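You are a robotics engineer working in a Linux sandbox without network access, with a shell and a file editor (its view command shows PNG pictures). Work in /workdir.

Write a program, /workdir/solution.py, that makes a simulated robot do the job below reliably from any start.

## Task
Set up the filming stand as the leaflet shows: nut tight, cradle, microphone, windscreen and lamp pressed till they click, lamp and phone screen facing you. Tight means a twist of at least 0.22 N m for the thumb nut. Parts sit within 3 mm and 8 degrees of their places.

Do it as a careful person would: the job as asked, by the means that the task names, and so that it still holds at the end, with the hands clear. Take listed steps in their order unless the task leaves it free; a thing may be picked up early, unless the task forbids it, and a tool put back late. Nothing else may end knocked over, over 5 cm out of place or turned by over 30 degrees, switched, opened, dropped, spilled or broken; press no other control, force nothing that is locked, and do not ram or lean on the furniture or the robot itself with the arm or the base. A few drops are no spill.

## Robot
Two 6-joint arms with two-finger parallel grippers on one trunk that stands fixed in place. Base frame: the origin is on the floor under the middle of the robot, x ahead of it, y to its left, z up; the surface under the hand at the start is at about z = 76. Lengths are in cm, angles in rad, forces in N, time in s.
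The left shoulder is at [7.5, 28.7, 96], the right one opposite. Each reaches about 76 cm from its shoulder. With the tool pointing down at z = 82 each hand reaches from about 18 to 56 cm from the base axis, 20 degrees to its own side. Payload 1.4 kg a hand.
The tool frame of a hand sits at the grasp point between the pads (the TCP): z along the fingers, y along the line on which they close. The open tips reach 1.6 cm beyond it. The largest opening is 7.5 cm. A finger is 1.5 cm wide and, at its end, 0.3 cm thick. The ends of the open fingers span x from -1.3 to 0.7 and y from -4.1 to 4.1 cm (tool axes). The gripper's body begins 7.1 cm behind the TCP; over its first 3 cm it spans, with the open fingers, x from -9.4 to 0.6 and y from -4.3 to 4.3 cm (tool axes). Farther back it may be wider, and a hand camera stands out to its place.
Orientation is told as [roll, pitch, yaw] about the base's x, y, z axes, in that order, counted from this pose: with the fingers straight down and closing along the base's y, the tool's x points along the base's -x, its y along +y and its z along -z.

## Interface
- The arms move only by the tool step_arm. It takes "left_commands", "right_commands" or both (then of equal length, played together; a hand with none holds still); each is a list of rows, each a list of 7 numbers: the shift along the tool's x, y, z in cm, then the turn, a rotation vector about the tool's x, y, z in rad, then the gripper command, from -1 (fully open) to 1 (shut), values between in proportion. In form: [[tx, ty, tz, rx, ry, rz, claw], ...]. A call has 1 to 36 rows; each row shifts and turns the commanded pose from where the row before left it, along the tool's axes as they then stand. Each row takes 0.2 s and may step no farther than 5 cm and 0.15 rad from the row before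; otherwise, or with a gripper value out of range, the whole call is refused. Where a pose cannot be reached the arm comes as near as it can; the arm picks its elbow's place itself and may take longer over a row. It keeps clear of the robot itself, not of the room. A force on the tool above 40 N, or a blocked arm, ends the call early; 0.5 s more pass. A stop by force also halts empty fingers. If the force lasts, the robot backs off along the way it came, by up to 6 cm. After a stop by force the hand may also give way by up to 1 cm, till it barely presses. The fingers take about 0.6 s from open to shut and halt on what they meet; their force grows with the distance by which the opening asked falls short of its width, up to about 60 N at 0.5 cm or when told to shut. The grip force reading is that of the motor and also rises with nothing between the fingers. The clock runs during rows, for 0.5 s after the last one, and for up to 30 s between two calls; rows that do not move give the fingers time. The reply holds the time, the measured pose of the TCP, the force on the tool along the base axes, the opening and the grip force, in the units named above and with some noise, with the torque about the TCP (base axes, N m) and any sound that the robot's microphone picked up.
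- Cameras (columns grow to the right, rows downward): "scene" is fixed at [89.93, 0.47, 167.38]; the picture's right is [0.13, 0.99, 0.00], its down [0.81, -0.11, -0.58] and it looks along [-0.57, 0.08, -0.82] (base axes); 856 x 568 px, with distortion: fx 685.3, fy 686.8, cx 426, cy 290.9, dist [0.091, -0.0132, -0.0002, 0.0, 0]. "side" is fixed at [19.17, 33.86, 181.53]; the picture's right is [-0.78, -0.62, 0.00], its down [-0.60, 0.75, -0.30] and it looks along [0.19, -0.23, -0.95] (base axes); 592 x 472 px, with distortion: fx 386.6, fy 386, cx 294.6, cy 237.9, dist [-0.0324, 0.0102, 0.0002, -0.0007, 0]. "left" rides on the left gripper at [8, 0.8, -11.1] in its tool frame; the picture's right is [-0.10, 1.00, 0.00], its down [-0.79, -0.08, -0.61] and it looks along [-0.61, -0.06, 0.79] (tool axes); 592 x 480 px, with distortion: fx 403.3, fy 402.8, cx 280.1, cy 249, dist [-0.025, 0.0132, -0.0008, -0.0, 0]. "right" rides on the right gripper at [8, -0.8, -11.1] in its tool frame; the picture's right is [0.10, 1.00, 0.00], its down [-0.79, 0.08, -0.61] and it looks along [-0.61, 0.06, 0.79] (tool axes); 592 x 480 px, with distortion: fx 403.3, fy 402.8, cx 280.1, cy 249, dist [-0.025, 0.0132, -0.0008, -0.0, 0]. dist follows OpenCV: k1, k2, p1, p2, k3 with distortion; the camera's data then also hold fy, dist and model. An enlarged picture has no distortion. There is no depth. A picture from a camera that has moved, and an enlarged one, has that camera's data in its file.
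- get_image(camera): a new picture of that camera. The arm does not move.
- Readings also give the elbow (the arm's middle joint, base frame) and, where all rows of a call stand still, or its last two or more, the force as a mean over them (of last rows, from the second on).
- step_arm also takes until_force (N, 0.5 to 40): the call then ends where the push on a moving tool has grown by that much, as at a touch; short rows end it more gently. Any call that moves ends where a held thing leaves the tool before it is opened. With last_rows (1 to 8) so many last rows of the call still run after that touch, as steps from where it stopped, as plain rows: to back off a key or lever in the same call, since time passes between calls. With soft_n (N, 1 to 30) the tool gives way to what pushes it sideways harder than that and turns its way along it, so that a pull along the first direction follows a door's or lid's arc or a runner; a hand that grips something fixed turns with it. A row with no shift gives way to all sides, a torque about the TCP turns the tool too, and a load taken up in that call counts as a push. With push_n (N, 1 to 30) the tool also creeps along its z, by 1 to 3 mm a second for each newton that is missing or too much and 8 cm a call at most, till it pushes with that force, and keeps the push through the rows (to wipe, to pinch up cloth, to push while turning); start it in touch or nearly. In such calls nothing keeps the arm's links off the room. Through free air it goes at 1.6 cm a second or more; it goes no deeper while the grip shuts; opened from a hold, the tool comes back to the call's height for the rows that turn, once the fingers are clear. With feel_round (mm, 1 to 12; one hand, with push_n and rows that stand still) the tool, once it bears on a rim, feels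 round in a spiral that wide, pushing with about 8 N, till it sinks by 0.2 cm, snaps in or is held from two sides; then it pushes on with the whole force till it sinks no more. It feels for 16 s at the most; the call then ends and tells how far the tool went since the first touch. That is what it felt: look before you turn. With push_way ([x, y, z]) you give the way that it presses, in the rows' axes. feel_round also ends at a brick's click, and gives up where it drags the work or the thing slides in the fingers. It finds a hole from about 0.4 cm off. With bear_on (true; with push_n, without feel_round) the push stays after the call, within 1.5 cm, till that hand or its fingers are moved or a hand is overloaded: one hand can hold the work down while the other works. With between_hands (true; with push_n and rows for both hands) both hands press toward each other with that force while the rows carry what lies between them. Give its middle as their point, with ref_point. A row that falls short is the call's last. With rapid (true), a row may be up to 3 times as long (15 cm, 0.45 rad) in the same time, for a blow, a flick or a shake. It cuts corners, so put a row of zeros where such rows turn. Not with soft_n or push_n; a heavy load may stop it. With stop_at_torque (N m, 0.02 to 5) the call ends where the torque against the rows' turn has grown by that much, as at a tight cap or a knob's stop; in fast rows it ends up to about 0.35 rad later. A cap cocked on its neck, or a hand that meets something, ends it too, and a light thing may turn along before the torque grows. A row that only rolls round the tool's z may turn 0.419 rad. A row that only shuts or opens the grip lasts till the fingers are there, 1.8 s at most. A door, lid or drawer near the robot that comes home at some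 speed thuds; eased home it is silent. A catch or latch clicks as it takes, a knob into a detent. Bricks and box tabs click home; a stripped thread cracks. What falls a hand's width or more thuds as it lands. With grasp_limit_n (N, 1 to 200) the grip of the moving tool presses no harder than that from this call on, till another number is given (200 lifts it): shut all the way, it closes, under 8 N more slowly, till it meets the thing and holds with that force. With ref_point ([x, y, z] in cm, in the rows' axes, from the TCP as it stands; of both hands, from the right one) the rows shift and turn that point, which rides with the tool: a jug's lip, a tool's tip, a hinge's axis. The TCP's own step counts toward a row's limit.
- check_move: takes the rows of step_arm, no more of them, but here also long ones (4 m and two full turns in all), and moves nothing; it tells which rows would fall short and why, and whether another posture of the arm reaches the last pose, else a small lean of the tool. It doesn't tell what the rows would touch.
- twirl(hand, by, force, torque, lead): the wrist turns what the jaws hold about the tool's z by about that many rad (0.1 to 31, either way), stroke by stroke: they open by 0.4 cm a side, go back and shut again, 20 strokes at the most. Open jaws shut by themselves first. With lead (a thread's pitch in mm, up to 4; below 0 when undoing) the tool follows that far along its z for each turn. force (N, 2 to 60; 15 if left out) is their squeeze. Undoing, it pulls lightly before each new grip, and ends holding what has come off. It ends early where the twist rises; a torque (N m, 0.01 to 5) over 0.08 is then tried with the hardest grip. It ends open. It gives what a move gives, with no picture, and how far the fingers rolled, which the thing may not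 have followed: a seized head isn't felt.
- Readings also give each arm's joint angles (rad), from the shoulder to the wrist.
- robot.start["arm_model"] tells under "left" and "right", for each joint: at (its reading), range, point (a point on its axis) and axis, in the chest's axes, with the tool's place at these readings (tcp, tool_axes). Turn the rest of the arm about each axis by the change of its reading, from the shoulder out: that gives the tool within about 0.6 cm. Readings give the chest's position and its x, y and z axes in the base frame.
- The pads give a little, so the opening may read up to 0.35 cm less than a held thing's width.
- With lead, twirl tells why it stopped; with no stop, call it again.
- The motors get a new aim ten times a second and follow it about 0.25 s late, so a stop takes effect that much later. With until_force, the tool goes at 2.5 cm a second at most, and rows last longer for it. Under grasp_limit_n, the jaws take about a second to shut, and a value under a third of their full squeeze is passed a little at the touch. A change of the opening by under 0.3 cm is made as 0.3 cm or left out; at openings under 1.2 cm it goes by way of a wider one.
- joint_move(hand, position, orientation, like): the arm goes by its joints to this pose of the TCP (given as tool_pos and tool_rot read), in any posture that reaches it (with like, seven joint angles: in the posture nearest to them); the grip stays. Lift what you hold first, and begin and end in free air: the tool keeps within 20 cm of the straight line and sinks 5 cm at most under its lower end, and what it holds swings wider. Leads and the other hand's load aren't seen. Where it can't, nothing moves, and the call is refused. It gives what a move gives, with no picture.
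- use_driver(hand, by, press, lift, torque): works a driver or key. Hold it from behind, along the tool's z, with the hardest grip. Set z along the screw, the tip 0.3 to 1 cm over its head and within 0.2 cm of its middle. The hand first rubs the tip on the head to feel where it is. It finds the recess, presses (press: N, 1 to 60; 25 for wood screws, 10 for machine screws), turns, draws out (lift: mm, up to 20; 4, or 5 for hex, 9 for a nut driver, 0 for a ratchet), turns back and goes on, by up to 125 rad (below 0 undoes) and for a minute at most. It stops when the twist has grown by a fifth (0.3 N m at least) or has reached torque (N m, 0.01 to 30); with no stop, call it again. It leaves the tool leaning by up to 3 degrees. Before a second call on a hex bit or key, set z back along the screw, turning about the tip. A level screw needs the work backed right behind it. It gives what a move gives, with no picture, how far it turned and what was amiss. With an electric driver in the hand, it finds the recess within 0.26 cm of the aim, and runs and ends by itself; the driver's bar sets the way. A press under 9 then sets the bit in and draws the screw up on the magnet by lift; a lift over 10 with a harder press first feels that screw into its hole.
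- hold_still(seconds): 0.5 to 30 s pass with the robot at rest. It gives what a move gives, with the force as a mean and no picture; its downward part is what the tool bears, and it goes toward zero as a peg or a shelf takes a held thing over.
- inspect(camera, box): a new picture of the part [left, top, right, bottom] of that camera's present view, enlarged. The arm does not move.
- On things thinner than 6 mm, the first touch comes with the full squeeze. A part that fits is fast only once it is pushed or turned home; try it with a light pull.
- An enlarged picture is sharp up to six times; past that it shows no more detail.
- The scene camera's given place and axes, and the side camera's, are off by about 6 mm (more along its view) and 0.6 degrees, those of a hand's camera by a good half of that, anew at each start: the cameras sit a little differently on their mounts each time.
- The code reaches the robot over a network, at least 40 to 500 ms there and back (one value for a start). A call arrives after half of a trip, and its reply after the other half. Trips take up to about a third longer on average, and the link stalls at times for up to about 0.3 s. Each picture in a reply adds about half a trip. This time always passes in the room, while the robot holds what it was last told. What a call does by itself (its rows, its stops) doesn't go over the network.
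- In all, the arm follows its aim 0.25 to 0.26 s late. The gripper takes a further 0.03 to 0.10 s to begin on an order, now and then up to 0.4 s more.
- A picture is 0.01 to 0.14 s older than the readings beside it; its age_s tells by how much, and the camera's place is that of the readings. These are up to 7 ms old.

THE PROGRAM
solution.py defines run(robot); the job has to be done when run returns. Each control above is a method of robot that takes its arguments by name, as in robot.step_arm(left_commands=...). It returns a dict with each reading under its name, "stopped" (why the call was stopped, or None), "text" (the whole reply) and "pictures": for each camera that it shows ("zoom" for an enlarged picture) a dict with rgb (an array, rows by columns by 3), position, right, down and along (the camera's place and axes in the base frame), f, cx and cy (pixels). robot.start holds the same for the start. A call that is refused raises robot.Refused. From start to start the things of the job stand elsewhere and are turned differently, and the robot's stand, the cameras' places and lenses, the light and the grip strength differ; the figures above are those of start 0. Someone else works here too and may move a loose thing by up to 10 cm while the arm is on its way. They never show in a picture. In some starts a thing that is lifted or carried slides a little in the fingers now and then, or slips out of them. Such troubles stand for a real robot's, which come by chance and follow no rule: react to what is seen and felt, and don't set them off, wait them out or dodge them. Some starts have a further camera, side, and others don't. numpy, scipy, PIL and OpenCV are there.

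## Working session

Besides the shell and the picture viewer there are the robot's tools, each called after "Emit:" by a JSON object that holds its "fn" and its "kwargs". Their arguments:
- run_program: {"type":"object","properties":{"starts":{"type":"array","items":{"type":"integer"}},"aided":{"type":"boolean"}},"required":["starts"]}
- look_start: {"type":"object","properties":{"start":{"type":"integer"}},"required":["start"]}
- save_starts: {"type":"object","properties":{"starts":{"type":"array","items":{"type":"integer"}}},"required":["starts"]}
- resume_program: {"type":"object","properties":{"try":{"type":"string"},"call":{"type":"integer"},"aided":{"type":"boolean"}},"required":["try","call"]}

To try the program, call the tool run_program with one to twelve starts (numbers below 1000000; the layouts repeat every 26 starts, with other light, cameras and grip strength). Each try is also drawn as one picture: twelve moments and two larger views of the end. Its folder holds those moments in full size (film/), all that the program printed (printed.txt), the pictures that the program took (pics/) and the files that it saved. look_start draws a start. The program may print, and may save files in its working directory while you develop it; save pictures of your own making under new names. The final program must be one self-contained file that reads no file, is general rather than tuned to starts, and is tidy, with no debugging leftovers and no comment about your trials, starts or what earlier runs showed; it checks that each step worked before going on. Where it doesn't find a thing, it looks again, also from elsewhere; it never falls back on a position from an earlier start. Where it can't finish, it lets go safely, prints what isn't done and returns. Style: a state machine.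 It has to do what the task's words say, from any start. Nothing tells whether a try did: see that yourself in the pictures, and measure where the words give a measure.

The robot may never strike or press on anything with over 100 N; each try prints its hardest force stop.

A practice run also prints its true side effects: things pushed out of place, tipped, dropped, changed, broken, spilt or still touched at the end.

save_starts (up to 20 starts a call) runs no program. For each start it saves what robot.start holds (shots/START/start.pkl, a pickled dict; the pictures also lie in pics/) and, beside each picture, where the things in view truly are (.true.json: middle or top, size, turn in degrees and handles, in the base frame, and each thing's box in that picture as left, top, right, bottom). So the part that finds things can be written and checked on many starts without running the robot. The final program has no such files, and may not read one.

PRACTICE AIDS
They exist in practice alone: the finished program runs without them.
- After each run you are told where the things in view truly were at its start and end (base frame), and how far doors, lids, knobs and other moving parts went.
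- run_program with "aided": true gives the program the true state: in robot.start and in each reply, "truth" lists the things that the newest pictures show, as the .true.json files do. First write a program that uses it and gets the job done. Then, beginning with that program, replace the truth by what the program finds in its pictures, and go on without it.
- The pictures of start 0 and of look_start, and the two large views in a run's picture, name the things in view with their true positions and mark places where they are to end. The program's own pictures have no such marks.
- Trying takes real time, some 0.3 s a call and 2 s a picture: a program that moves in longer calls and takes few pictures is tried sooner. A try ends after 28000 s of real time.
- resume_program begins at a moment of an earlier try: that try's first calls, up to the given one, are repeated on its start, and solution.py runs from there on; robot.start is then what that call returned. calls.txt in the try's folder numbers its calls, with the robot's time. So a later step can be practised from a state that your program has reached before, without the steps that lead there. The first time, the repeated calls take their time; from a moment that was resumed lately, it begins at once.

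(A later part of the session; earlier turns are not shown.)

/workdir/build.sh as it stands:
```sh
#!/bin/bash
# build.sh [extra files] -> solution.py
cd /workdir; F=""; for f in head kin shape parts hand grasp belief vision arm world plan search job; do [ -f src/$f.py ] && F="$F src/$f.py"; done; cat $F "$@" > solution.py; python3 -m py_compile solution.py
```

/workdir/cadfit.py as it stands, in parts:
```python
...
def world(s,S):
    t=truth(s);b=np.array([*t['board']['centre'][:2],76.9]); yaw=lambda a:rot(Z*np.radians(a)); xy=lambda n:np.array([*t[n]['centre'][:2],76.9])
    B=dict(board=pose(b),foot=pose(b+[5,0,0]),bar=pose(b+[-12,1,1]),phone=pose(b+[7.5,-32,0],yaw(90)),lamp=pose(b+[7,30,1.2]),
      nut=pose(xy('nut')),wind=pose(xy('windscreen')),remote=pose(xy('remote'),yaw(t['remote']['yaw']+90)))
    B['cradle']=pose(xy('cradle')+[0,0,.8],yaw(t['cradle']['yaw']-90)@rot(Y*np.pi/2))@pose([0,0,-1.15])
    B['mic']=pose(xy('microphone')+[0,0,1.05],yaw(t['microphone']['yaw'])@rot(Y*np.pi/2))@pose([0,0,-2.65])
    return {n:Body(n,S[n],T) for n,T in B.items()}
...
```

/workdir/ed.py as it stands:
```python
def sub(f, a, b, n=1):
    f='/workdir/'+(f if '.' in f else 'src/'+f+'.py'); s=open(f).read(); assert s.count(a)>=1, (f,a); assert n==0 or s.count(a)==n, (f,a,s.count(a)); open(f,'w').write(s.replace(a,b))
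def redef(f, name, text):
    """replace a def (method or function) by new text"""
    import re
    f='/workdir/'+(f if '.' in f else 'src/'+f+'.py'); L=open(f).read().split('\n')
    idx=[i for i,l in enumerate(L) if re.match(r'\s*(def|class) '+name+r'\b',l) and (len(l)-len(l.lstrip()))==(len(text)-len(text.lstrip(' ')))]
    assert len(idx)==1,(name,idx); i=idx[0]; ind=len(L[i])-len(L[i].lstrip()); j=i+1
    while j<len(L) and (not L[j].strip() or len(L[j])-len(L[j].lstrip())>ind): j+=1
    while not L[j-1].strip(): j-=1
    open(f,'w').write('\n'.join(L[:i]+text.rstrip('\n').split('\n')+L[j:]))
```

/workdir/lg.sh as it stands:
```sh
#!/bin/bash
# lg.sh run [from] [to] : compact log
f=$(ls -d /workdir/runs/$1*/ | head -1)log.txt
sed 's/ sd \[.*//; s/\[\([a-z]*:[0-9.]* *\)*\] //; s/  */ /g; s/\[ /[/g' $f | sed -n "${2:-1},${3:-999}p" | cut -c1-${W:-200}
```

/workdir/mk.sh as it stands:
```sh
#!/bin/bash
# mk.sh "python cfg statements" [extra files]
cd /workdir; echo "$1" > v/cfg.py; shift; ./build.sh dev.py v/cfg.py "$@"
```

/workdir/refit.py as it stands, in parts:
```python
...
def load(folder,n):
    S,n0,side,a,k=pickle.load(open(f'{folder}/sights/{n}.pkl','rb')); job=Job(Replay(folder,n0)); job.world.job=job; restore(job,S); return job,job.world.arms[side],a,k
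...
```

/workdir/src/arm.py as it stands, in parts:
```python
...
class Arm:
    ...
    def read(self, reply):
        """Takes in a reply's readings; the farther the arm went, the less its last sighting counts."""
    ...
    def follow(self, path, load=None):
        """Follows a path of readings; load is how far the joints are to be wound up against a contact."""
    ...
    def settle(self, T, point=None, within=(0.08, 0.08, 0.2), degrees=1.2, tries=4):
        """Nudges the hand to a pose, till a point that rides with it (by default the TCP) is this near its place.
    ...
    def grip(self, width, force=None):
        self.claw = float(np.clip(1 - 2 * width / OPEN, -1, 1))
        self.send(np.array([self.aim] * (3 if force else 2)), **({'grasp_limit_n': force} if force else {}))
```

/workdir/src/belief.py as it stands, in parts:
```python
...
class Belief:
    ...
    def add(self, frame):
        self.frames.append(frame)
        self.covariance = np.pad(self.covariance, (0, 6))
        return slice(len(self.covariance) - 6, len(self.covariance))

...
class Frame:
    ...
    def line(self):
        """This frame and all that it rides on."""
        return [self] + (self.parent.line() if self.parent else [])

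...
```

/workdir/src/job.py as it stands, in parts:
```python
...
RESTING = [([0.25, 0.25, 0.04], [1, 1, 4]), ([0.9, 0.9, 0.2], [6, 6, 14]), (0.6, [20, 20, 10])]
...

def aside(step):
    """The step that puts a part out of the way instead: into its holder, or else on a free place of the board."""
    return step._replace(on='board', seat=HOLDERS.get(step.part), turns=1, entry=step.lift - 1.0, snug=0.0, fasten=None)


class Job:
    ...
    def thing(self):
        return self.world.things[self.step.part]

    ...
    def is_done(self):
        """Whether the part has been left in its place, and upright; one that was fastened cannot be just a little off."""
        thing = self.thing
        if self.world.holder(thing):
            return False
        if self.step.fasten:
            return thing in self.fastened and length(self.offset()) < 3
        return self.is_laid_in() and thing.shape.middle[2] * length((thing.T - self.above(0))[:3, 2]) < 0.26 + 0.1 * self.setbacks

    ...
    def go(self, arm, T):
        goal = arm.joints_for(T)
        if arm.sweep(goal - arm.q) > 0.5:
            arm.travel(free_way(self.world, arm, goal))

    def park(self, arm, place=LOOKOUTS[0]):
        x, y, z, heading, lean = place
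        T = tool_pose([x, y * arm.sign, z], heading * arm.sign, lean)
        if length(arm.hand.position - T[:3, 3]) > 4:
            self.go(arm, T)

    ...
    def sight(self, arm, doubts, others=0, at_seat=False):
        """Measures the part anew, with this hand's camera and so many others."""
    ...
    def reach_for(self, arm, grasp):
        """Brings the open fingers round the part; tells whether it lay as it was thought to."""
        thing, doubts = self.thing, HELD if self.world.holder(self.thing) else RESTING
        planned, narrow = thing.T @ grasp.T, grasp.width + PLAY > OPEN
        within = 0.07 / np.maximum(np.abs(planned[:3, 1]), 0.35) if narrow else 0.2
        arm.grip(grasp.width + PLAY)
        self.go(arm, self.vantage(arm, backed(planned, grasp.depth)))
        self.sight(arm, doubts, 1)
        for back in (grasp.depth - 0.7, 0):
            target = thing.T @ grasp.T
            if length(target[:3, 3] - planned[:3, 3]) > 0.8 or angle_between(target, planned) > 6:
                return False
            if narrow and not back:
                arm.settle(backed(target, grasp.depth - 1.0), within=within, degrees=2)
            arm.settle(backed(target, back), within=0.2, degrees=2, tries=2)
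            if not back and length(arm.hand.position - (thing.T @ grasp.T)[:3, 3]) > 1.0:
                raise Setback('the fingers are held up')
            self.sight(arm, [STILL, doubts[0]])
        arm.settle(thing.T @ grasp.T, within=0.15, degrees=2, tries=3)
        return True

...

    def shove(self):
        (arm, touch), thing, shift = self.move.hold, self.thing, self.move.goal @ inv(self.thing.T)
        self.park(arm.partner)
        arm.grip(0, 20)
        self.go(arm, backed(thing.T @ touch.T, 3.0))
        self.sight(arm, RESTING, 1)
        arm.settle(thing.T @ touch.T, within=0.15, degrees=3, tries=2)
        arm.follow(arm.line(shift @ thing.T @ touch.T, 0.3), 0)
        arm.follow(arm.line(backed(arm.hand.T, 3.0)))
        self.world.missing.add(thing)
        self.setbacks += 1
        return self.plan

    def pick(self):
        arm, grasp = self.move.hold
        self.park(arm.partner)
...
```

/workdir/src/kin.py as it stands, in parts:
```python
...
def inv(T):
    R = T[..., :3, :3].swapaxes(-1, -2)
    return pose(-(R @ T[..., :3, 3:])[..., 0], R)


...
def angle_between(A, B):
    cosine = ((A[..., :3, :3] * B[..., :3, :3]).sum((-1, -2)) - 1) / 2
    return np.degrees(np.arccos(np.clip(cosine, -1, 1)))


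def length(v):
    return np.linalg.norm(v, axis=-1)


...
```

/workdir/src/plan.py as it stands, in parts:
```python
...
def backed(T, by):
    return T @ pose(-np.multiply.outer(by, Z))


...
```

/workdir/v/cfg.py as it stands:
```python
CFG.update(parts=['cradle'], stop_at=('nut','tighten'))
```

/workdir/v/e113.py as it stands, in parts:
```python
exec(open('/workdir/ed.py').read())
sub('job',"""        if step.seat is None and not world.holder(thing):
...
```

View /workdir/v/m.png

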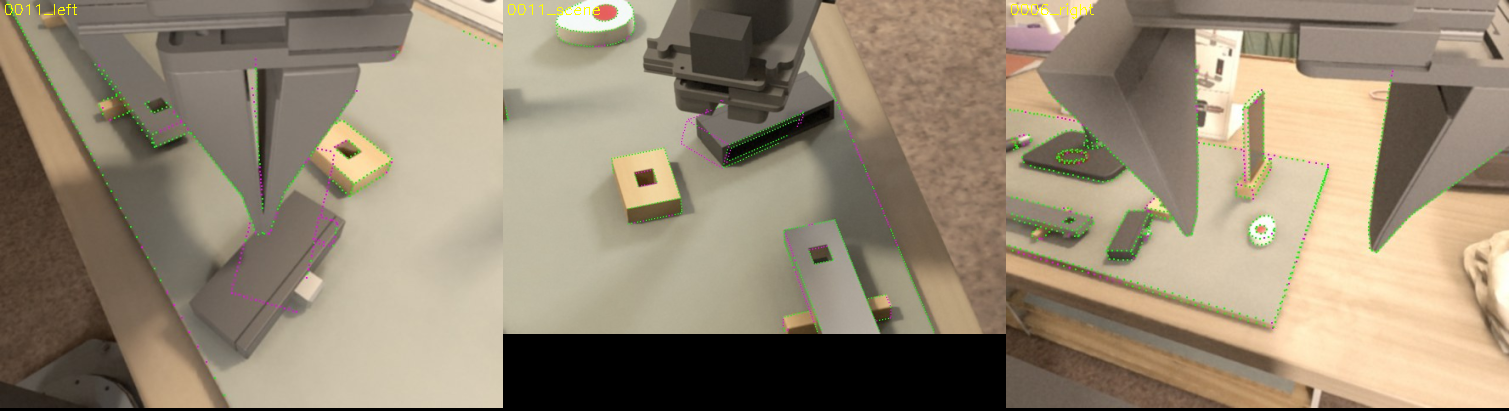

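```bash
cd /workdir && cat > v/e114.py <<'EOF'
exec(open('/workdir/ed.py').read())
redef('job','shove','''    def shove(self):
        (arm, touch), thing = self.move.hold, self.thing
        planned, shift = thing.T @ touch.T, self.move.goal @ inv(thing.T)
        self.park(arm.partner)
        arm.grip(0, 20)
        self.go(arm, backed(planned, 3.0))
        self.sight(arm, RESTING, 1)
        if is_near(thing.T @ touch.T, planned):
            arm.settle(thing.T @ touch.T, within=0.15, degrees=3, tries=2)
            arm.follow(arm.line(shift @ thing.T @ touch.T, 0.3), 0)
            arm.follow(arm.line(backed(arm.hand.T, 3.0)))
        self.world.missing.add(thing)
        self.setbacks += 1
        return self.plan
''')
sub('job',"            if length(target[:3, 3] - planned[:3, 3]) > 0.8 or angle_between(target, planned) > 6:\n","            if not is_near(target, planned):\n")
sub('job','''def aside(step):''','''def is_near(T, planned):
    return length(T[:3, 3] - planned[:3, 3]) < 0.8 and angle_between(T, planned) < 6


def aside(step):''')
EOF
python3 v/e114.py; for r in 044_start95 041_start79; do W=170 ./lg.sh $r | sed -n '/phone seat/,/lamp plan/p' | grep -v "route\| plan " | tail -32; echo; done
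```

```text
 560 push rows 3 F [-1.4 -0.1 -0.4] M [0.01 -0.08 0.02] w 7.13 off [-7.6 -180.8 -74.8]
 563 see phone 0.70 vinf inhand 
== 563 phone seat clock 1128 real 1637 cpu 145 mem 516
 570 see phone 0.74 vinf inhand [-1.2 -0.5 -0.9]mm [-0.2 -0.2 2.7] toseat [-3.8 3.8 55.3]mm [0.7 -0.4 3.1]
 573 settle False in 3 err [1.9 1.4 1.4] 0.8deg margin 0.67
 576 see phone 0.73 vinf inhand [0.1 0.1 -0.1]mm [0. -0.1 -0. ] toseat [1.4 1.6 30.1]mm [0.4 -0.8 0.1]
 578 settle True in 2 err [0.4 -0.1 -0.2] 0.5deg margin 0.67
 579 push rows 6 F [0.2 -0.8 3. ] M [-0.01 0.16 0.05] w 7.1 off [4.5 0.5 24.3]
 580 push rows 20 F [-1.1 -1.5 -1.8] M [0.08 -0.06 0.02] w 7.1 off [-0.7 -0.5 16.7]
 581 push rows 7 F [0.2 0.7 -0.2] M [0. -0.02 -0.02] w 7.1 off [0.2 -0.6 4.9]
 582 push rows 3 F [0.9 -0.2 0.1] M [-0.05 0.01 -0.04] w 7.1 off [1. -0.9 0.6]
 583 see phone 0.71 vinf inhand [1.8 -0.3 0. ]mm [0.1 -0.7 -0.4] toseat [4.1 -0.2 0.3]mm [-0.1 -1.1 -0.4]
== 583 phone release clock 1163 real 1696 cpu 148 mem 516
 584 push rows 3 F [0.4 -0.5 3.1] M [-0.07 0.07 0.01] w 7.1 off [4.1 0. -0.2]
 587 see phone 0.75 vinf toseat [0.2 0.2 -0. ]mm [-0.3 -3.3 0.1]
 !! SETBACK it did not stay in its place
== 587 phone recover clock 1169 real 1705 cpu 148 mem 516
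== 589 phone pick clock 1172 real 1708 cpu 149 mem 516
 594 see phone 0.68 vinf toseat [0.7 -0.7 0. ]mm [-0.1 -4.3 -0.7]
 596 settle False in 2 err [0.9 0.4 2.1] 0.8deg margin 0.45
 597 see phone 0.85 vinf toseat [1.3 -1.1 -0.1]mm [-0.2 -4.3 -0.5]
 599 settle False in 2 err [-1.9 -0.1 -4.9] 0.2deg margin 0.51
 600 see phone 0.77 vinf toseat [1.7 -1.2 0. ]mm [-0.2 -4.5 -0.5]
 603 settle False in 3 err [-0.3 0.2 1.4] 0.8deg margin 0.52
 604 grip right 0.0 40 -> 0.79 39.9
 605 push rows 3 F [-0.5 0.4 -0.2] M [-0.01 0.03 0. ] w 0.79 off [1.8 -0.8 0.5]
== 605 phone straighten clock 1204 real 1736 cpu 151 mem 516
 606 see phone 0.78 vinf inhand toseat [1.7 -0.9 0.3]mm [0.4 -4.8 -0.7]
 610 settle False in 4 err [0.8 -1.4 -0.2] 0.4deg margin 0.36
== 610 phone release clock 1209 real 1749 cpu 152 mem 516
 611 push rows 3 F [-0.4 1. -1.2] M [0. -0.02 -0.04] w 0.79 off [0.2 -0.7 -0.1]
 614 see phone 0.81 vinf toseat [0.6 -0. 0. ]mm [-0.9 -2.3 -0.3]

 434 push rows 6 F [-1.7 0.2 0.9] M [-0.01 -0.07 0.02] w 3.26 off [-1.3 0.9 -0.2]
== 434 windscreen release clock 892 real 1373 cpu 160 mem 504
 438 see windscreen 0.84 toseat [-0.1 0.1 0.5]mm [0.2 0. -0. ]
== 438 phone pick clock 895 real 1379 cpu 162 mem 504
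 443 see phone 0.69 togrip [-15. -3.6 -90. ]mm [-0.7 1.7 -0.2]
 445 settle False in 2 err [-1.4 0.1 -2.7] 0.4deg margin 0.26
 446 see phone 0.81 togrip [1.4 0.8 -55.6]mm [-0.5 -0.3 -0.3]
 448 settle True in 2 err [0.4 -0.6 -0.3] 0.5deg margin 0.27
 450 settle False in 2 err [-0.6 0. -2.1] 0.1deg margin 0.49
 451 see phone 0.92 togrip [2. 0.3 1.9]mm [0.1 -0.8 0.1]
 452 settle True in 1 err [0.2 -0.1 1. ] 1.2deg margin 0.49
 453 grip right 0.0 40 -> 7.11 33.4
 454 push rows 3 F [1.1 -0.3 -0.8] M [-0.02 -0.02 0.02] w 7.11 off [5. -181.5 -74.8]
 457 see phone 0.82 inhand 
== 457 phone seat clock 928 real 1413 cpu 165 mem 504
 464 see phone 0.77 inhand [-2.2 0.6 2.2]mm [0.1 0.2 0.5] toseat [-5.2 1.9 60.3]mm [-0.2 1. 0.7]
 467 settle False in 3 err [1.8 -0.1 0.9] 0.8deg margin 0.63
 470 see phone 0.69 inhand [-0.1 0.1 -0.2]mm [0.1 0. 0.1] toseat [-0.1 2.3 31.2]mm [0.4 -0.5 -0.1]
 472 settle False in 2 err [1.3 -1.3 0.9] 0.9deg margin 0.63
 473 push rows 6 F [0.8 1.6 2.9] M [-0.07 0.08 -0.05] w 7.11 off [3.7 1.4 26.7]
 474 push rows 20 F [-1.5 -1.7 -2.7] M [0.02 -0.08 0.03] w 7.11 off [-0.5 -0.7 20. ]
 475 push rows 7 F [0.3 -0.4 -2.2] M [0.02 0. 0.02] w 7.11 off [0.7 1. 6.6]
 476 push rows 4 F [1.3 0.9 1.2] M [-0.04 0.13 0.02] w 7.11 off [1.1 1. 1.2]
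 477 push rows 20 F [-1.6 -1.2 -2.3] M [0.02 -0.05 0.03] w 7.11 off [0.1 0.7 1.3]
 478 push rows 20 F [-0.5 -2. 0.9] M [0.08 0. 0.05] w 7.11 off [0.4 0.4 0.8]
 479 push rows 2 F [1. 0.6 -1.6] M [0.02 -0.01 -0.03] w 7.11 off [0.6 -0.7 1.6]
 480 see phone 0.70 inhand [1. -0.2 -0. ]mm [-0.1 -0.4 -0.1] toseat [1.3 0.3 1.6]mm [-0.2 -0.4 -0.1]
== 480 phone release clock 973 real 1495 cpu 169 mem 504
 481 push rows 3 F [0.4 0.3 -0.1] M [0.1 -0.05 -0.01] w 7.11 off [0.6 1.2 1.7]
 484 see phone 0.77 toseat [0.2 0.5 -0. ]mm [0.4 2. 0.1]
 !! SETBACK it did not stay in its place
== 484 phone recover clock 979 real 1505 cpu 169 mem 504
```

```bash
cd /workdir && for r in runs/0{35,36,37,41,44}_*; do b=$(basename $r); echo -n "$b: "; W=170 ./lg.sh $b | grep -A3 "phone release" | grep "see phone" | sed 's/.*toseat //' | tr '\n' '|'; echo; done | awk '{printf "%s   ", $0; if (NR%2==0) print ""}'
```

```text
035_start52: [0.6 0.7 0.9]mm [0.1 0.8 0.5]|   035_start53: [0.7 0.6 -0. ]mm [-0. 0.4 -0.6]|   
035_start55: [0.1 0.5 0.3]mm [-0.1 -0.5 0.1]|   035_start56: [0.4 0.4 0.7]mm [-0.1 1.3 1.5]|   
035_start57: [-0.8 0. -0. ]mm [0.1 0.2 -0.3]|   035_start58: [0.5 0.4 0.8]mm [-0. -0.2 0.1]|   
035_start59: [-0.2 -0.2 -0.1]mm [0.3 0. -0.3]|   035_start60: [-0. -0. 0.]mm [-0.9 0.3 -0.5]|   
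035_start62: [0.3 0.9 0.8]mm [-0.4 -0. 0.8]|   035_start63: [0.2 0.1 0.7]mm [-0.2 0.1 1. ]|   
036_start64: [2. 0.1 0. ]mm [-0. -0.2 -4.4]|   036_start66: [0.1 0.5 0.6]mm [0. 0.1 0.1]|   
036_start67: [0.5 0.4 0.2]mm [0. 0.4 1. ]|   036_start68: [0.7 -0.1 1.1]mm [-0.1 0.5 -0.3]|   
036_start70: [0.5 0.2 0. ]mm [0. 0.8 -0.3]|   036_start71: [-0.4 0.6 -0.1]mm [0.2 0.7 -0.5]|   
036_start72: [0.7 -0.1 -0.1]mm [0. 0.8 -0.7]|   036_start73: [-0.1 0.3 0. ]mm [-0.4 0.7 0.2]|   
036_start74: [1. -0.1 0.3]mm [0.2 -0.3 0.3]|   036_start76:    
037_start54: [0.6 0.8 -0. ]mm [-0.2 0.3 -1.1]|   037_start61:    
037_start65: [1.1 0.8 1.2]mm [-0.3 0.7 -0.4]|   037_start69:    
037_start75: [0.4 0.6 0.8]mm [-0.2 -0.3 0.7]|   037_start76: [0.7 0.3 -0.1]mm [0.1 -3.5 -0.8]|   
037_start77: [0.2 0. 0.1]mm [1.2 -0.2 0.7]|   037_start82: [0.6 0.4 1.2]mm [-0. 0.9 0.6]|   
037_start83: [0.5 -0. 0.1]mm [-0. -1.5 -0.5]|   037_start94: [0.5 -0. 1.2]mm [0.2 1.6 1.2]|   
041_start78: [0.2 0.9 0.6]mm [-0. 1.1 1.4]|   041_start79: [0.2 0.5 -0. ]mm [0.4 2. 0.1]|   
041_start80: [0.5 0.4 0. ]mm [-0.1 0.8 -0.3]|   041_start81: [5.9 1.6 3.2]mm [0.6 -1.3 -0.9]|[0. 0.1 0.1]mm [1.1 0. -0.6]|   
041_start84: [8.1 1.9 2.7]mm [0.2 -3.1 -0.5]|[0.7 0.3 0.7]mm [-0. 0.4 -0.7]|   041_start85: [-0.3 0.3 -0.1]mm [0.1 0.1 0.3]|   
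041_start86: [-0.1 0.1 0.1]mm [1.2 0.7 -0.5]|   041_start87: [0.1 -0.4 0.1]mm [-0. -0.1 0.9]|   
041_start88: [0.5 0.9 0.6]mm [-0.4 0.1 0.5]|   041_start89: [0.8 0.5 0.8]mm [-0.4 0.1 0.9]|   
044_start100: [-0.2 0.3 0.5]mm [-0.1 0.4 0.1]|   044_start90: [0.8 -0.3 -0.6]mm [-0. -0.5 -0.7]|   
044_start91: [0.7 0.4 0.1]mm [0.2 0.3 0.1]|   044_start92: [0.5 -0.1 0.5]mm [0.4 0.7 0.1]|   
044_start93: [0.2 0.4 0.6]mm [0.3 0.7 -0.2]|   044_start95: [0.2 0.2 -0. ]mm [-0.3 -3.3 0.1]|[0.6 -0. 0. ]mm [-0.9 -2.3 -0.3]|   
044_start96: [1. -0. -0.6]mm [0.2 -0.1 -0.7]|   044_start97:  651 see phone 0.71 vinf togrip [-3.9 3.8 -114.2]mm [-0.5 0.3 -0.8]|[2.2 -0.2 -0. ]mm [-0.2 0.1 1.8]|   
044_start98: [1. 0.6 -0.4]mm [-0.3 -0.5 -0.8]|   044_start99:    
```

```bash
cd /workdir && python3 - <<'EOF'
exec(open('/workdir/ed.py').read())
sub('job',"< 0.26 + 0.1 * self.setbacks","< max(0.26, 0.08 * self.setbacks)")
EOF
./mk.sh pass; du -sh runs; df -h /workdir | tail -1
```

```text
14G	runs
/dev/vda        252G   15G   67G  19% /
```

Emit:
{"fn": "run_program", "kwargs": {"starts": [101,102,103,104,105,106,107,108,109,110]}}

```text
start 101: the program ran to its end; ended at 1109 s after 600 calls; force stops 0; side effects: none; picture: runs/050_start101/film.png
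truly, at the start (base frame, cm): shutter remote middle [40.4, -39.1, 77.5], turned 21.0 degrees; cross bar middle [30.0, -6.0, 78.4], turned -90.0 degrees; pink phone middle [49.5, -37.0, 84.2], turned 0.0 degrees; thumb nut middle [30.3, -38.4, 77.6], turned -40.0 degrees; phone cradle middle [54.1, -27.8, 77.7], turned -95.0 degrees; microphone middle [32.3, 14.0, 77.9], turned -63.0 degrees; foam windscreen middle [36.2, 18.9, 78.9], turned 10.0 degrees; small ring lamp middle [49.0, 25.0, 87.6], turned -90.0 degrees; filming stand work board middle [42.0, -5.0, 78.0], turned -90.0 degrees; filming stand foot middle [47.0, -5.0, 82.6], turned -90.0 degrees
truly, at the end (base frame, cm): shutter remote middle [44.3, -4.9, 78.9], turned -90.0 degrees; cross bar middle [49.9, -7.0, 83.4], turned -88.0 degrees; pink phone middle [50.4, -18.4, 91.8], turned -88.0 degrees; thumb nut middle [49.8, -5.0, 84.6], turned 69.0 degrees; phone cradle middle [50.4, -18.5, 85.0], turned 93.0 degrees; microphone middle [49.3, 5.6, 86.6], turned 151.0 degrees; foam windscreen middle [49.3, 5.6, 90.0], turned -28.0 degrees; small ring lamp middle [49.8, -5.0, 95.7], turned -90.0 degrees
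remote: it lies the other way round
remote: stopped in row 4 (left hand): the held thing left the tool; the commanded pose is now the measured one
phone: the fingers are held up
The stand is set up.

start 102: the program ran to its end; ended at 1071 s after 473 calls; force stops 0; side effects: none; picture: runs/050_start102/film.png
truly, at the start (base frame, cm): shutter remote middle [33.7, -35.5, 77.5], turned 49.0 degrees; cross bar middle [25.0, -1.0, 78.4], turned -90.0 degrees; pink phone middle [44.5, -32.0, 84.2], turned 0.0 degrees; thumb nut middle [38.2, -16.2, 77.6], turned -135.0 degrees; phone cradle middle [30.1, -26.0, 77.7], turned 150.0 degrees; microphone middle [40.0, 21.9, 77.9], turned -82.0 degrees; foam windscreen middle [30.5, 32.3, 78.9], turned 21.0 degrees; small ring lamp middle [44.0, 30.0, 87.6], turned -90.0 degrees; filming stand work board middle [37.0, 0.0, 78.0], turned -90.0 degrees; filming stand foot middle [42.0, 0.0, 82.6], turned -90.0 degrees; leaflet middle [67.0, 0.0, 89.3], turned -90.0 degrees
truly, at the end (base frame, cm): shutter remote middle [39.2, 0.0, 78.9], turned -89.0 degrees; cross bar middle [44.9, -2.0, 83.4], turned -88.0 degrees; pink phone middle [45.0, -13.4, 91.9], turned -86.0 degrees; thumb nut middle [44.8, 0.0, 84.6], turned -66.0 degrees; phone cradle middle [45.3, -13.5, 85.1], turned 94.0 degrees; microphone middle [44.4, 10.5, 86.6], turned 153.0 degrees; foam windscreen middle [44.4, 10.5, 90.0], turned -100.0 degrees; small ring lamp middle [44.8, 0.0, 95.7], turned -89.0 degrees
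The stand is set up.

start 103: the program ran to its end; ended at 983 s after 439 calls; force stops 0; side effects: none; picture: runs/050_start103/film.png
truly, at the start (base frame, cm): shutter remote middle [34.0, -17.5, 77.5], turned -176.0 degrees; cross bar middle [25.0, 14.0, 78.4], turned -90.0 degrees; pink phone middle [44.5, -17.0, 84.2], turned 0.0 degrees; thumb nut middle [40.2, -9.9, 77.6], turned 127.0 degrees; phone cradle middle [28.8, -7.2, 77.7], turned -110.0 degrees; microphone middle [39.5, 36.7, 77.9], turned -139.0 degrees; foam windscreen middle [26.5, 40.5, 78.9], turned 174.0 degrees; small ring lamp middle [44.0, 45.0, 87.6], turned -90.0 degrees; filming stand work board middle [37.0, 15.0, 78.0], turned -90.0 degrees; filming stand foot middle [42.0, 15.0, 82.6], turned -90.0 degrees; dragon t-shirt middle [35.5, -60.4, 80.1], its own corners (two of the hem, then the upper outer ends) [[21.9, -56.0, 76.2], [35.5, -58.6, 76.1], [26.9, -68.0, 76.3], [28.5, -52.6, 76.1]], the middle of its top edge [49.4, -61.3, 76.9], 13% lying open; leaflet middle [67.0, 15.0, 89.3], turned -90.0 degrees
truly, at the end (base frame, cm): shutter remote middle [39.2, 15.0, 78.9], turned -90.0 degrees; cross bar middle [44.8, 13.0, 83.4], turned -91.0 degrees; pink phone middle [44.6, 1.5, 91.8], turned -91.0 degrees; thumb nut middle [44.8, 15.0, 84.6], turned 134.0 degrees; phone cradle middle [44.6, 1.5, 85.0], turned 89.0 degrees; microphone middle [45.0, 25.5, 86.6], turned -149.0 degrees; foam windscreen middle [45.0, 25.5, 90.0], turned 68.0 degrees; small ring lamp middle [44.8, 15.0, 95.7], turned -90.0 degrees; dragon t-shirt middle [35.5, -60.4, 80.1], its own corners (two of the hem, then the upper outer ends) [[21.9, -56.0, 76.2],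 [35.5, -58.6, 76.1], [26.9, -68.0, 76.3], [28.5, -52.6, 76.1]], the middle of its top edge [49.4, -61.3, 76.9], 13% lying open; filming stand work board middle [37.0, 15.0, 78.0], turned -90.0 degrees; filming stand foot middle [42.0, 15.0, 82.6], turned -90.0 degrees
The stand is set up.

start 104: the program ran to its end; ended at 1085 s after 589 calls; force stops 0; side effects: none; picture: runs/050_start104/film.png
truly, at the start (base frame, cm): shutter remote middle [50.0, -29.2, 77.5], turned 6.0 degrees; cross bar middle [30.0, 9.0, 78.4], turned -90.0 degrees; pink phone middle [49.5, -22.0, 84.2], turned 0.0 degrees; thumb nut middle [55.0, -9.8, 77.6], turned 160.0 degrees; phone cradle middle [46.8, -7.5, 77.7], turned 170.0 degrees; microphone middle [42.3, 27.5, 77.9], turned 114.0 degrees; foam windscreen middle [32.3, 38.5, 78.9], turned -63.0 degrees; small ring lamp middle [49.0, 40.0, 87.6], turned -90.0 degrees; filming stand work board middle [42.0, 10.0, 78.0], turned -90.0 degrees; filming stand foot middle [47.0, 10.0, 82.6], turned -90.0 degrees
truly, at the end (base frame, cm): shutter remote middle [44.2, 10.0, 78.9], turned -90.0 degrees; cross bar middle [49.8, 8.0, 83.4], turned -91.0 degrees; pink phone middle [49.4, -3.6, 91.9], turned -91.0 degrees; thumb nut middle [49.8, 10.0, 84.6], turned 174.0 degrees; phone cradle middle [49.6, -3.5, 85.1], turned 89.0 degrees; microphone middle [50.0, 20.5, 86.6], turned -94.0 degrees; foam windscreen middle [50.0, 20.5, 90.0], turned -36.0 degrees; small ring lamp middle [49.8, 10.0, 95.7], turned -90.0 degrees; dragon t-shirt middle [40.4, -65.4, 80.1], its own corners (two of the hem, then the upper outer ends) [[26.9, -61.0, 76.2], [40.5, -63.6, 76.1], [31.9, -73.0, 76.3], [33.5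, -57.6, 76.1]], the middle of its top edge [54.4, -66.3, 76.9], 13% lying open; filming stand work board middle [42.0, 10.0, 78.0], turned -90.0 degrees
remote: it does not show where it was
remote: stopped in row 4 (right hand): the held thing left the tool; the commanded pose is now the measured one
phone: it did not stay in its place
The stand is set up.

start 105: the program ran to its end; ended at 1018 s after 517 calls; force stops 0; side effects: none; picture: runs/050_start105/film.png
truly, at the start (base frame, cm): shutter remote middle [38.5, -27.2, 77.5], turned -168.0 degrees; cross bar middle [30.0, 4.0, 78.4], turned -90.0 degrees; pink phone middle [49.5, -27.0, 84.2], turned 0.0 degrees; thumb nut middle [44.1, -19.3, 77.6], turned 135.0 degrees; phone cradle middle [30.4, -26.4, 77.7], turned -86.0 degrees; microphone middle [45.0, 27.9, 77.9], turned 15.0 degrees; foam windscreen middle [31.0, 31.3, 78.9], turned -55.0 degrees; small ring lamp middle [49.0, 35.0, 87.6], turned -90.0 degrees; filming stand work board middle [42.0, 5.0, 78.0], turned -90.0 degrees; filming stand foot middle [47.0, 5.0, 82.6], turned -90.0 degrees
truly, at the end (base frame, cm): shutter remote middle [44.2, 4.9, 78.9], turned -90.0 degrees; cross bar middle [49.8, 3.0, 83.4], turned -91.0 degrees; pink phone middle [49.6, -8.6, 91.8], turned -93.0 degrees; thumb nut middle [49.8, 5.0, 84.6], turned 127.0 degrees; phone cradle middle [49.6, -8.5, 85.0], turned 88.0 degrees; microphone middle [50.0, 15.4, 86.6], turned 166.0 degrees; foam windscreen middle [50.0, 15.4, 90.0], turned -106.0 degrees; small ring lamp middle [49.8, 5.0, 95.7], turned -90.0 degrees
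The stand is set up.

start 106: the program ran to its end; ended at 1084 s after 535 calls; force stops 0; side effects: none; picture: runs/050_start106/film.png
truly, at the start (base frame, cm): shutter remote middle [33.5, -25.1, 77.5], turned 113.0 degrees; cross bar middle [30.0, 9.0, 78.4], turned -90.0 degrees; pink phone middle [49.5, -22.0, 84.2], turned 0.0 degrees; thumb nut middle [53.9, -7.9, 77.6], turned -17.0 degrees; phone cradle middle [42.7, -31.6, 77.7], turned -106.0 degrees; microphone middle [35.1, 33.4, 77.9], turned -85.0 degrees; foam windscreen middle [39.2, 42.0, 78.9], turned -86.0 degrees; small ring lamp middle [49.0, 40.0, 87.6], turned -90.0 degrees; filming stand work board middle [42.0, 10.0, 78.0], turned -90.0 degrees; filming stand foot middle [47.0, 10.0, 82.6], turned -90.0 degrees; leaflet middle [72.0, 10.0, 89.3], turned -90.0 degrees
truly, at the end (base frame, cm): shutter remote middle [44.2, 10.0, 78.9], turned -90.0 degrees; cross bar middle [49.8, 8.0, 83.4], turned -91.0 degrees; pink phone middle [49.5, -3.6, 91.9], turned -93.0 degrees; thumb nut middle [49.8, 10.0, 84.6], turned 9.0 degrees; phone cradle middle [49.6, -3.5, 85.1], turned 87.0 degrees; microphone middle [50.0, 20.5, 86.6], turned -177.0 degrees; foam windscreen middle [50.0, 20.5, 90.0], turned -45.0 degrees; small ring lamp middle [49.8, 10.0, 95.7], turned -89.0 degrees; dragon t-shirt middle [40.4, -65.4, 80.1], its own corners (two of the hem, then the upper outer ends) [[26.9, -61.0, 76.2], [40.5, -63.6, 76.1], [31.9, -73.0, 76.3], [33.5, -57.6, 76.1]], the middle of its top edge [54.4, -66.3, 76.9], 13% lying open; filming stand work board middle [42.0, 10.0, 78.0], turned -90.0 degrees; filming stand foot middle [47.0, 10.0, 82.6], turned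 -90.0 degrees
remote: stopped in row 2 (right hand): the held thing left the tool; the commanded pose is now the measured one
The stand is set up.

start 107: the program ran to its end; ended at 963 s after 522 calls; force stops 0; side effects: none; picture: runs/050_start107/film.png
truly, at the start (base frame, cm): shutter remote middle [33.2, -37.8, 77.5], turned 22.0 degrees; cross bar middle [30.0, -1.0, 78.4], turned -90.0 degrees; pink phone middle [49.5, -32.0, 84.2], turned 0.0 degrees; thumb nut middle [57.0, -9.1, 77.6], turned -57.0 degrees; phone cradle middle [42.3, -41.0, 77.7], turned 93.0 degrees; microphone middle [45.3, 19.4, 77.9], turned 104.0 degrees; foam windscreen middle [31.2, 29.3, 78.9], turned -19.0 degrees; small ring lamp middle [49.0, 30.0, 87.6], turned -90.0 degrees; filming stand work board middle [42.0, 0.0, 78.0], turned -90.0 degrees; filming stand foot middle [47.0, 0.0, 82.6], turned -90.0 degrees; dragon t-shirt middle [40.4, -75.4, 80.1], its own corners (two of the hem, then the upper outer ends) [[26.9, -71.0, 76.2], [40.5, -73.6, 76.1], [31.9, -83.0, 76.3], [33.5, -67.6, 76.1]], the middle of its top edge [54.4, -76.3, 76.9], 13% lying open
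truly, at the end (base frame, cm): shutter remote middle [44.2, 0.0, 78.9], turned -90.0 degrees; cross bar middle [49.8, -2.0, 83.4], turned -92.0 degrees; pink phone middle [49.1, -13.6, 91.9], turned -94.0 degrees; thumb nut middle [49.8, 0.0, 84.6], turned -36.0 degrees; phone cradle middle [49.3, -13.5, 85.1], turned 86.0 degrees; microphone middle [50.2, 10.5, 86.6], turned -83.0 degrees; foam windscreen middle [50.2, 10.5, 90.0], turned -90.0 degrees; small ring lamp middle [49.8, 0.0, 95.7], turned -90.0 degrees
The stand is set up.

start 108: the program ran to its end; ended at 1086 s after 524 calls; force stops 0; side effects: none; picture: runs/050_start108/film.png
truly, at the start (base frame, cm): shutter remote middle [45.5, -23.2, 77.5], turned -74.0 degrees; cross bar middle [35.0, 9.0, 78.4], turned -90.0 degrees; pink phone middle [54.5, -22.0, 84.2], turned 0.0 degrees; thumb nut middle [34.9, -16.1, 77.6], turned -174.0 degrees; phone cradle middle [53.9, -15.4, 77.7], turned 62.0 degrees; microphone middle [42.2, 32.5, 77.9], turned 3.0 degrees; foam windscreen middle [38.6, 39.5, 78.9], turned 104.0 degrees; small ring lamp middle [54.0, 40.0, 87.6], turned -90.0 degrees; filming stand work board middle [47.0, 10.0, 78.0], turned -90.0 degrees; dragon t-shirt middle [45.4, -65.4, 80.1], its own corners (two of the hem, then the upper outer ends) [[31.9, -61.0, 76.2], [45.5, -63.6, 76.1], [36.9, -73.0, 76.3], [38.5, -57.6, 76.1]], the middle of its top edge [59.4, -66.3, 76.9], 13% lying open; filming stand foot middle [52.0, 10.0, 82.6], turned -90.0 degrees
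truly, at the end (base frame, cm): shutter remote middle [49.2, 10.0, 78.9], turned -91.0 degrees; cross bar middle [54.8, 8.0, 83.4], turned -91.0 degrees; pink phone middle [54.5, -3.5, 91.9], turned -93.0 degrees; thumb nut middle [54.8, 10.0, 84.6], turned -130.0 degrees; phone cradle middle [54.6, -3.5, 85.1], turned 87.0 degrees; microphone middle [55.0, 20.4, 86.6], turned -179.0 degrees; foam windscreen middle [55.0, 20.4, 90.0], turned 20.0 degrees; small ring lamp middle [54.8, 10.0, 95.7], turned -90.0 degrees; dragon t-shirt middle [45.4, -65.4, 80.1], its own corners (two of the hem, then the upper outer ends) [[31.9, -61.0, 76.2], [45.5, -63.6, 76.1], [36.9, -73.0, 76.3], [38.5, -57.6, 76.1]], the middle of its top edge [59.4, -66.3, 76.9], 13% lying open
The stand is set up.

start 109: the program ran to its end; ended at 1020 s after 451 calls; force stops 0; side effects: none; picture: runs/050_start109/film.png
truly, at the start (base frame, cm): shutter remote middle [45.3, -23.3, 77.5], turned 42.0 degrees; cross bar middle [25.0, 14.0, 78.4], turned -90.0 degrees; pink phone middle [44.5, -17.0, 84.2], turned 0.0 degrees; thumb nut middle [22.9, -19.4, 77.6], turned -106.0 degrees; phone cradle middle [39.8, -9.1, 77.7], turned 60.0 degrees; microphone middle [37.5, 31.6, 77.9], turned 27.0 degrees; foam windscreen middle [33.1, 40.3, 78.9], turned 150.0 degrees; small ring lamp middle [44.0, 45.0, 87.6], turned -90.0 degrees; filming stand work board middle [37.0, 15.0, 78.0], turned -90.0 degrees; filming stand foot middle [42.0, 15.0, 82.6], turned -90.0 degrees; leaflet middle [67.0, 15.0, 89.3], turned -90.0 degrees
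truly, at the end (base frame, cm): shutter remote middle [39.2, 15.0, 78.9], turned -91.0 degrees; cross bar middle [44.9, 13.0, 83.4], turned -88.0 degrees; pink phone middle [45.3, 1.5, 91.8], turned -89.0 degrees; thumb nut middle [44.8, 15.0, 84.6], turned -39.0 degrees; phone cradle middle [45.2, 1.5, 85.0], turned 92.0 degrees; microphone middle [44.5, 25.5, 86.6], turned 162.0 degrees; foam windscreen middle [44.5, 25.5, 90.0], turned 157.0 degrees; small ring lamp middle [44.8, 15.0, 95.7], turned -90.0 degrees; dragon t-shirt middle [35.4, -60.4, 80.1], its own corners (two of the hem, then the upper outer ends) [[21.9, -56.0, 76.2], [35.5, -58.6, 76.1], [26.9, -68.0, 76.3], [28.5, -52.6, 76.1]], the middle of its top edge [49.4, -61.3, 76.9], 13% lying open; filming stand work board middle [37.0, 15.0, 78.0], turned -90.0 degrees; filming stand foot middle [42.0, 15.0, 82.6], turned -90.0 degrees
The stand is set up.

start 110: the program ran to its end; ended at 1143 s after 487 calls; force stops 0; side effects: none; picture: runs/050_start110/film.png
truly, at the start (base frame, cm): shutter remote middle [31.2, -36.6, 77.5], turned -76.0 degrees; cross bar middle [30.0, -6.0, 78.4], turned -90.0 degrees; pink phone middle [49.5, -37.0, 84.2], turned 0.0 degrees; thumb nut middle [29.8, -25.1, 77.6], turned 100.0 degrees; phone cradle middle [53.0, -23.5, 77.7], turned 84.0 degrees; microphone middle [43.9, 11.9, 77.9], turned 79.0 degrees; foam windscreen middle [27.7, 21.7, 78.9], turned -177.0 degrees; small ring lamp middle [49.0, 25.0, 87.6], turned -90.0 degrees; filming stand work board middle [42.0, -5.0, 78.0], turned -90.0 degrees; filming stand foot middle [47.0, -5.0, 82.6], turned -90.0 degrees
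truly, at the end (base frame, cm): shutter remote middle [44.2, -5.0, 78.9], turned -90.0 degrees; cross bar middle [49.8, -7.0, 83.4], turned -89.0 degrees; pink phone middle [50.0, -18.5, 91.9], turned -89.0 degrees; thumb nut middle [49.8, -5.0, 84.6], turned 30.0 degrees; phone cradle middle [50.1, -18.5, 85.1], turned 91.0 degrees; microphone middle [49.6, 5.5, 86.6], turned -89.0 degrees; foam windscreen middle [49.6, 5.5, 90.0], turned -97.0 degrees; small ring lamp middle [49.8, -5.0, 95.7], turned -90.0 degrees; filming stand work board middle [42.0, -5.0, 78.0], turned -90.0 degrees
The stand is set up.
```

```bash
cd /workdir; for r in runs/050*; do echo "$r: $(cut -c1-90 $r/printed.txt | tr '\n' '|')"; done
```

```text
runs/050_start101: remote: it lies the other way round|remote: stopped in row 4 (left hand): the held thing left the tool; the commanded pose is |phone: the fingers are held up|The stand is set up.|
runs/050_start102: The stand is set up.|
runs/050_start103: The stand is set up.|
runs/050_start104: remote: it does not show where it was|remote: stopped in row 4 (right hand): the held thing left the tool; the commanded pose is|phone: it did not stay in its place|The stand is set up.|
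runs/050_start105: The stand is set up.|
runs/050_start106: remote: stopped in row 2 (right hand): the held thing left the tool; the commanded pose is|The stand is set up.|
runs/050_start107: The stand is set up.|
runs/050_start108: The stand is set up.|
runs/050_start109: The stand is set up.|
runs/050_start110: The stand is set up.|
```

```bash
cd /workdir && W=170 ./lg.sh 050_start102 | sed -n '/phone release/,$p' | grep "see phone\|==" | tail -12; python3 - <<'EOF'
import json,glob
f=sorted(glob.glob('/workdir/shots/0/pics/*scene*.true.json'))[0]; d=json.load(open(f)); print(type(d), list(d)[:5] if isinstance(d,dict) else len(d))
print(json.dumps(d)[:1500])
EOF
```

```text
 416 see phone 0.85 vinf inhand [0.5 0. 0.1]mm [0. -0.2 -0.1] toseat [1.7 0.6 -0.8]mm [0. -0.3 -0. ]
== 416 phone release clock 943 real 1746 cpu 128 mem 366
 420 see phone 0.76 vinf toseat [1.1 0.3 -0.6]mm [-0.2 -1.3 -0.7]
== 420 lamp plan clock 951 real 1764 cpu 128 mem 366
== 420 lamp pick clock 951 real 1768 cpu 130 mem 366
== 436 lamp plan clock 989 real 1819 cpu 135 mem 366
== 436 lamp seat clock 989 real 1819 cpu 135 mem 366
== 456 lamp press clock 1032 real 1907 cpu 144 mem 366
== 462 lamp release clock 1047 real 1940 cpu 144 mem 366
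== 467 - check clock 1053 real 1952 cpu 145 mem 366
 473 see phone 0.76 vinf [left:0.68 right:0.68 scene:0.69 side:0.69]
== 473 end clock 1067 real 1972 cpu 150 mem 366
<class 'dict'> ['time_s', 'things']
{"time_s": 0.0, "things": [{"name": "shutter remote", "centre": [50.0, -29.2, 77.5], "size": [5.0, 3.3, 1.3], "yaw": 6.0, "tilt": 0, "foot_top_z": [76.9, 78.2], "box": [162, 431, 190, 468]}, {"name": "cross bar", "centre": [30.0, 9.0, 78.4], "size": [27.8, 3.0, 1.0], "yaw": -90.0, "tilt": 0, "foot_top_z": [77.9, 78.9], "box": [343, 275, 519, 314]}, {"name": "pink phone", "centre": [49.5, -22.0, 84.2], "size": [7.2, 0.8, 14.7], "yaw": 0.0, "tilt": 0, "foot_top_z": [76.9, 91.6], "box": [197, 368, 232, 460]}, {"name": "thumb nut", "centre": [55.0, -9.8, 77.6], "size": [3.5, 3.5, 1.5], "yaw": 160.0, "tilt": 0, "foot_top_z": [76.9, 78.4], "box": [306, 450, 333, 479]}, {"name": "phone cradle", "centre": [46.8, -7.5, 77.7], "size": [7.9, 1.6, 4.1], "yaw": 170.0, "tilt": 90, "foot_top_z": [76.9, 78.5], "box": [319, 379, 351, 436]}, {"name": "microphone", "centre": [42.3, 27.5, 77.9], "size": [2.1, 2.1, 7.1], "yaw": 114.0, "tilt": 90, "foot_top_z": [76.9, 79.0], "box": [544, 335, 586, 363]}, {"name": "foam windscreen", "centre": [32.3, 38.5, 78.9], "size": [3.4, 3.4, 4.0], "yaw": -63.0, "tilt": 0, "foot_top_z": [76.9, 80.9], "box": [605, 271, 630, 298]}, {"name": "small ring lamp", "centre": [49.0, 40.0, 87.6], "size": [16.0, 2.4, 19.1], "yaw": -90.0, "tilt": 0, "foot_top_z": [78.1, 97.2], "box": [621, 299, 752, 387]}, {"name": "filming stand work board", "centre": [42.0, 10.0, 78.0], "size": [86.0, 34.0, 4.1], "yaw": -90.0, "tilt": 0, "foot_top_z": [76.0, 80.1], "box": [142, 245, 778
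```

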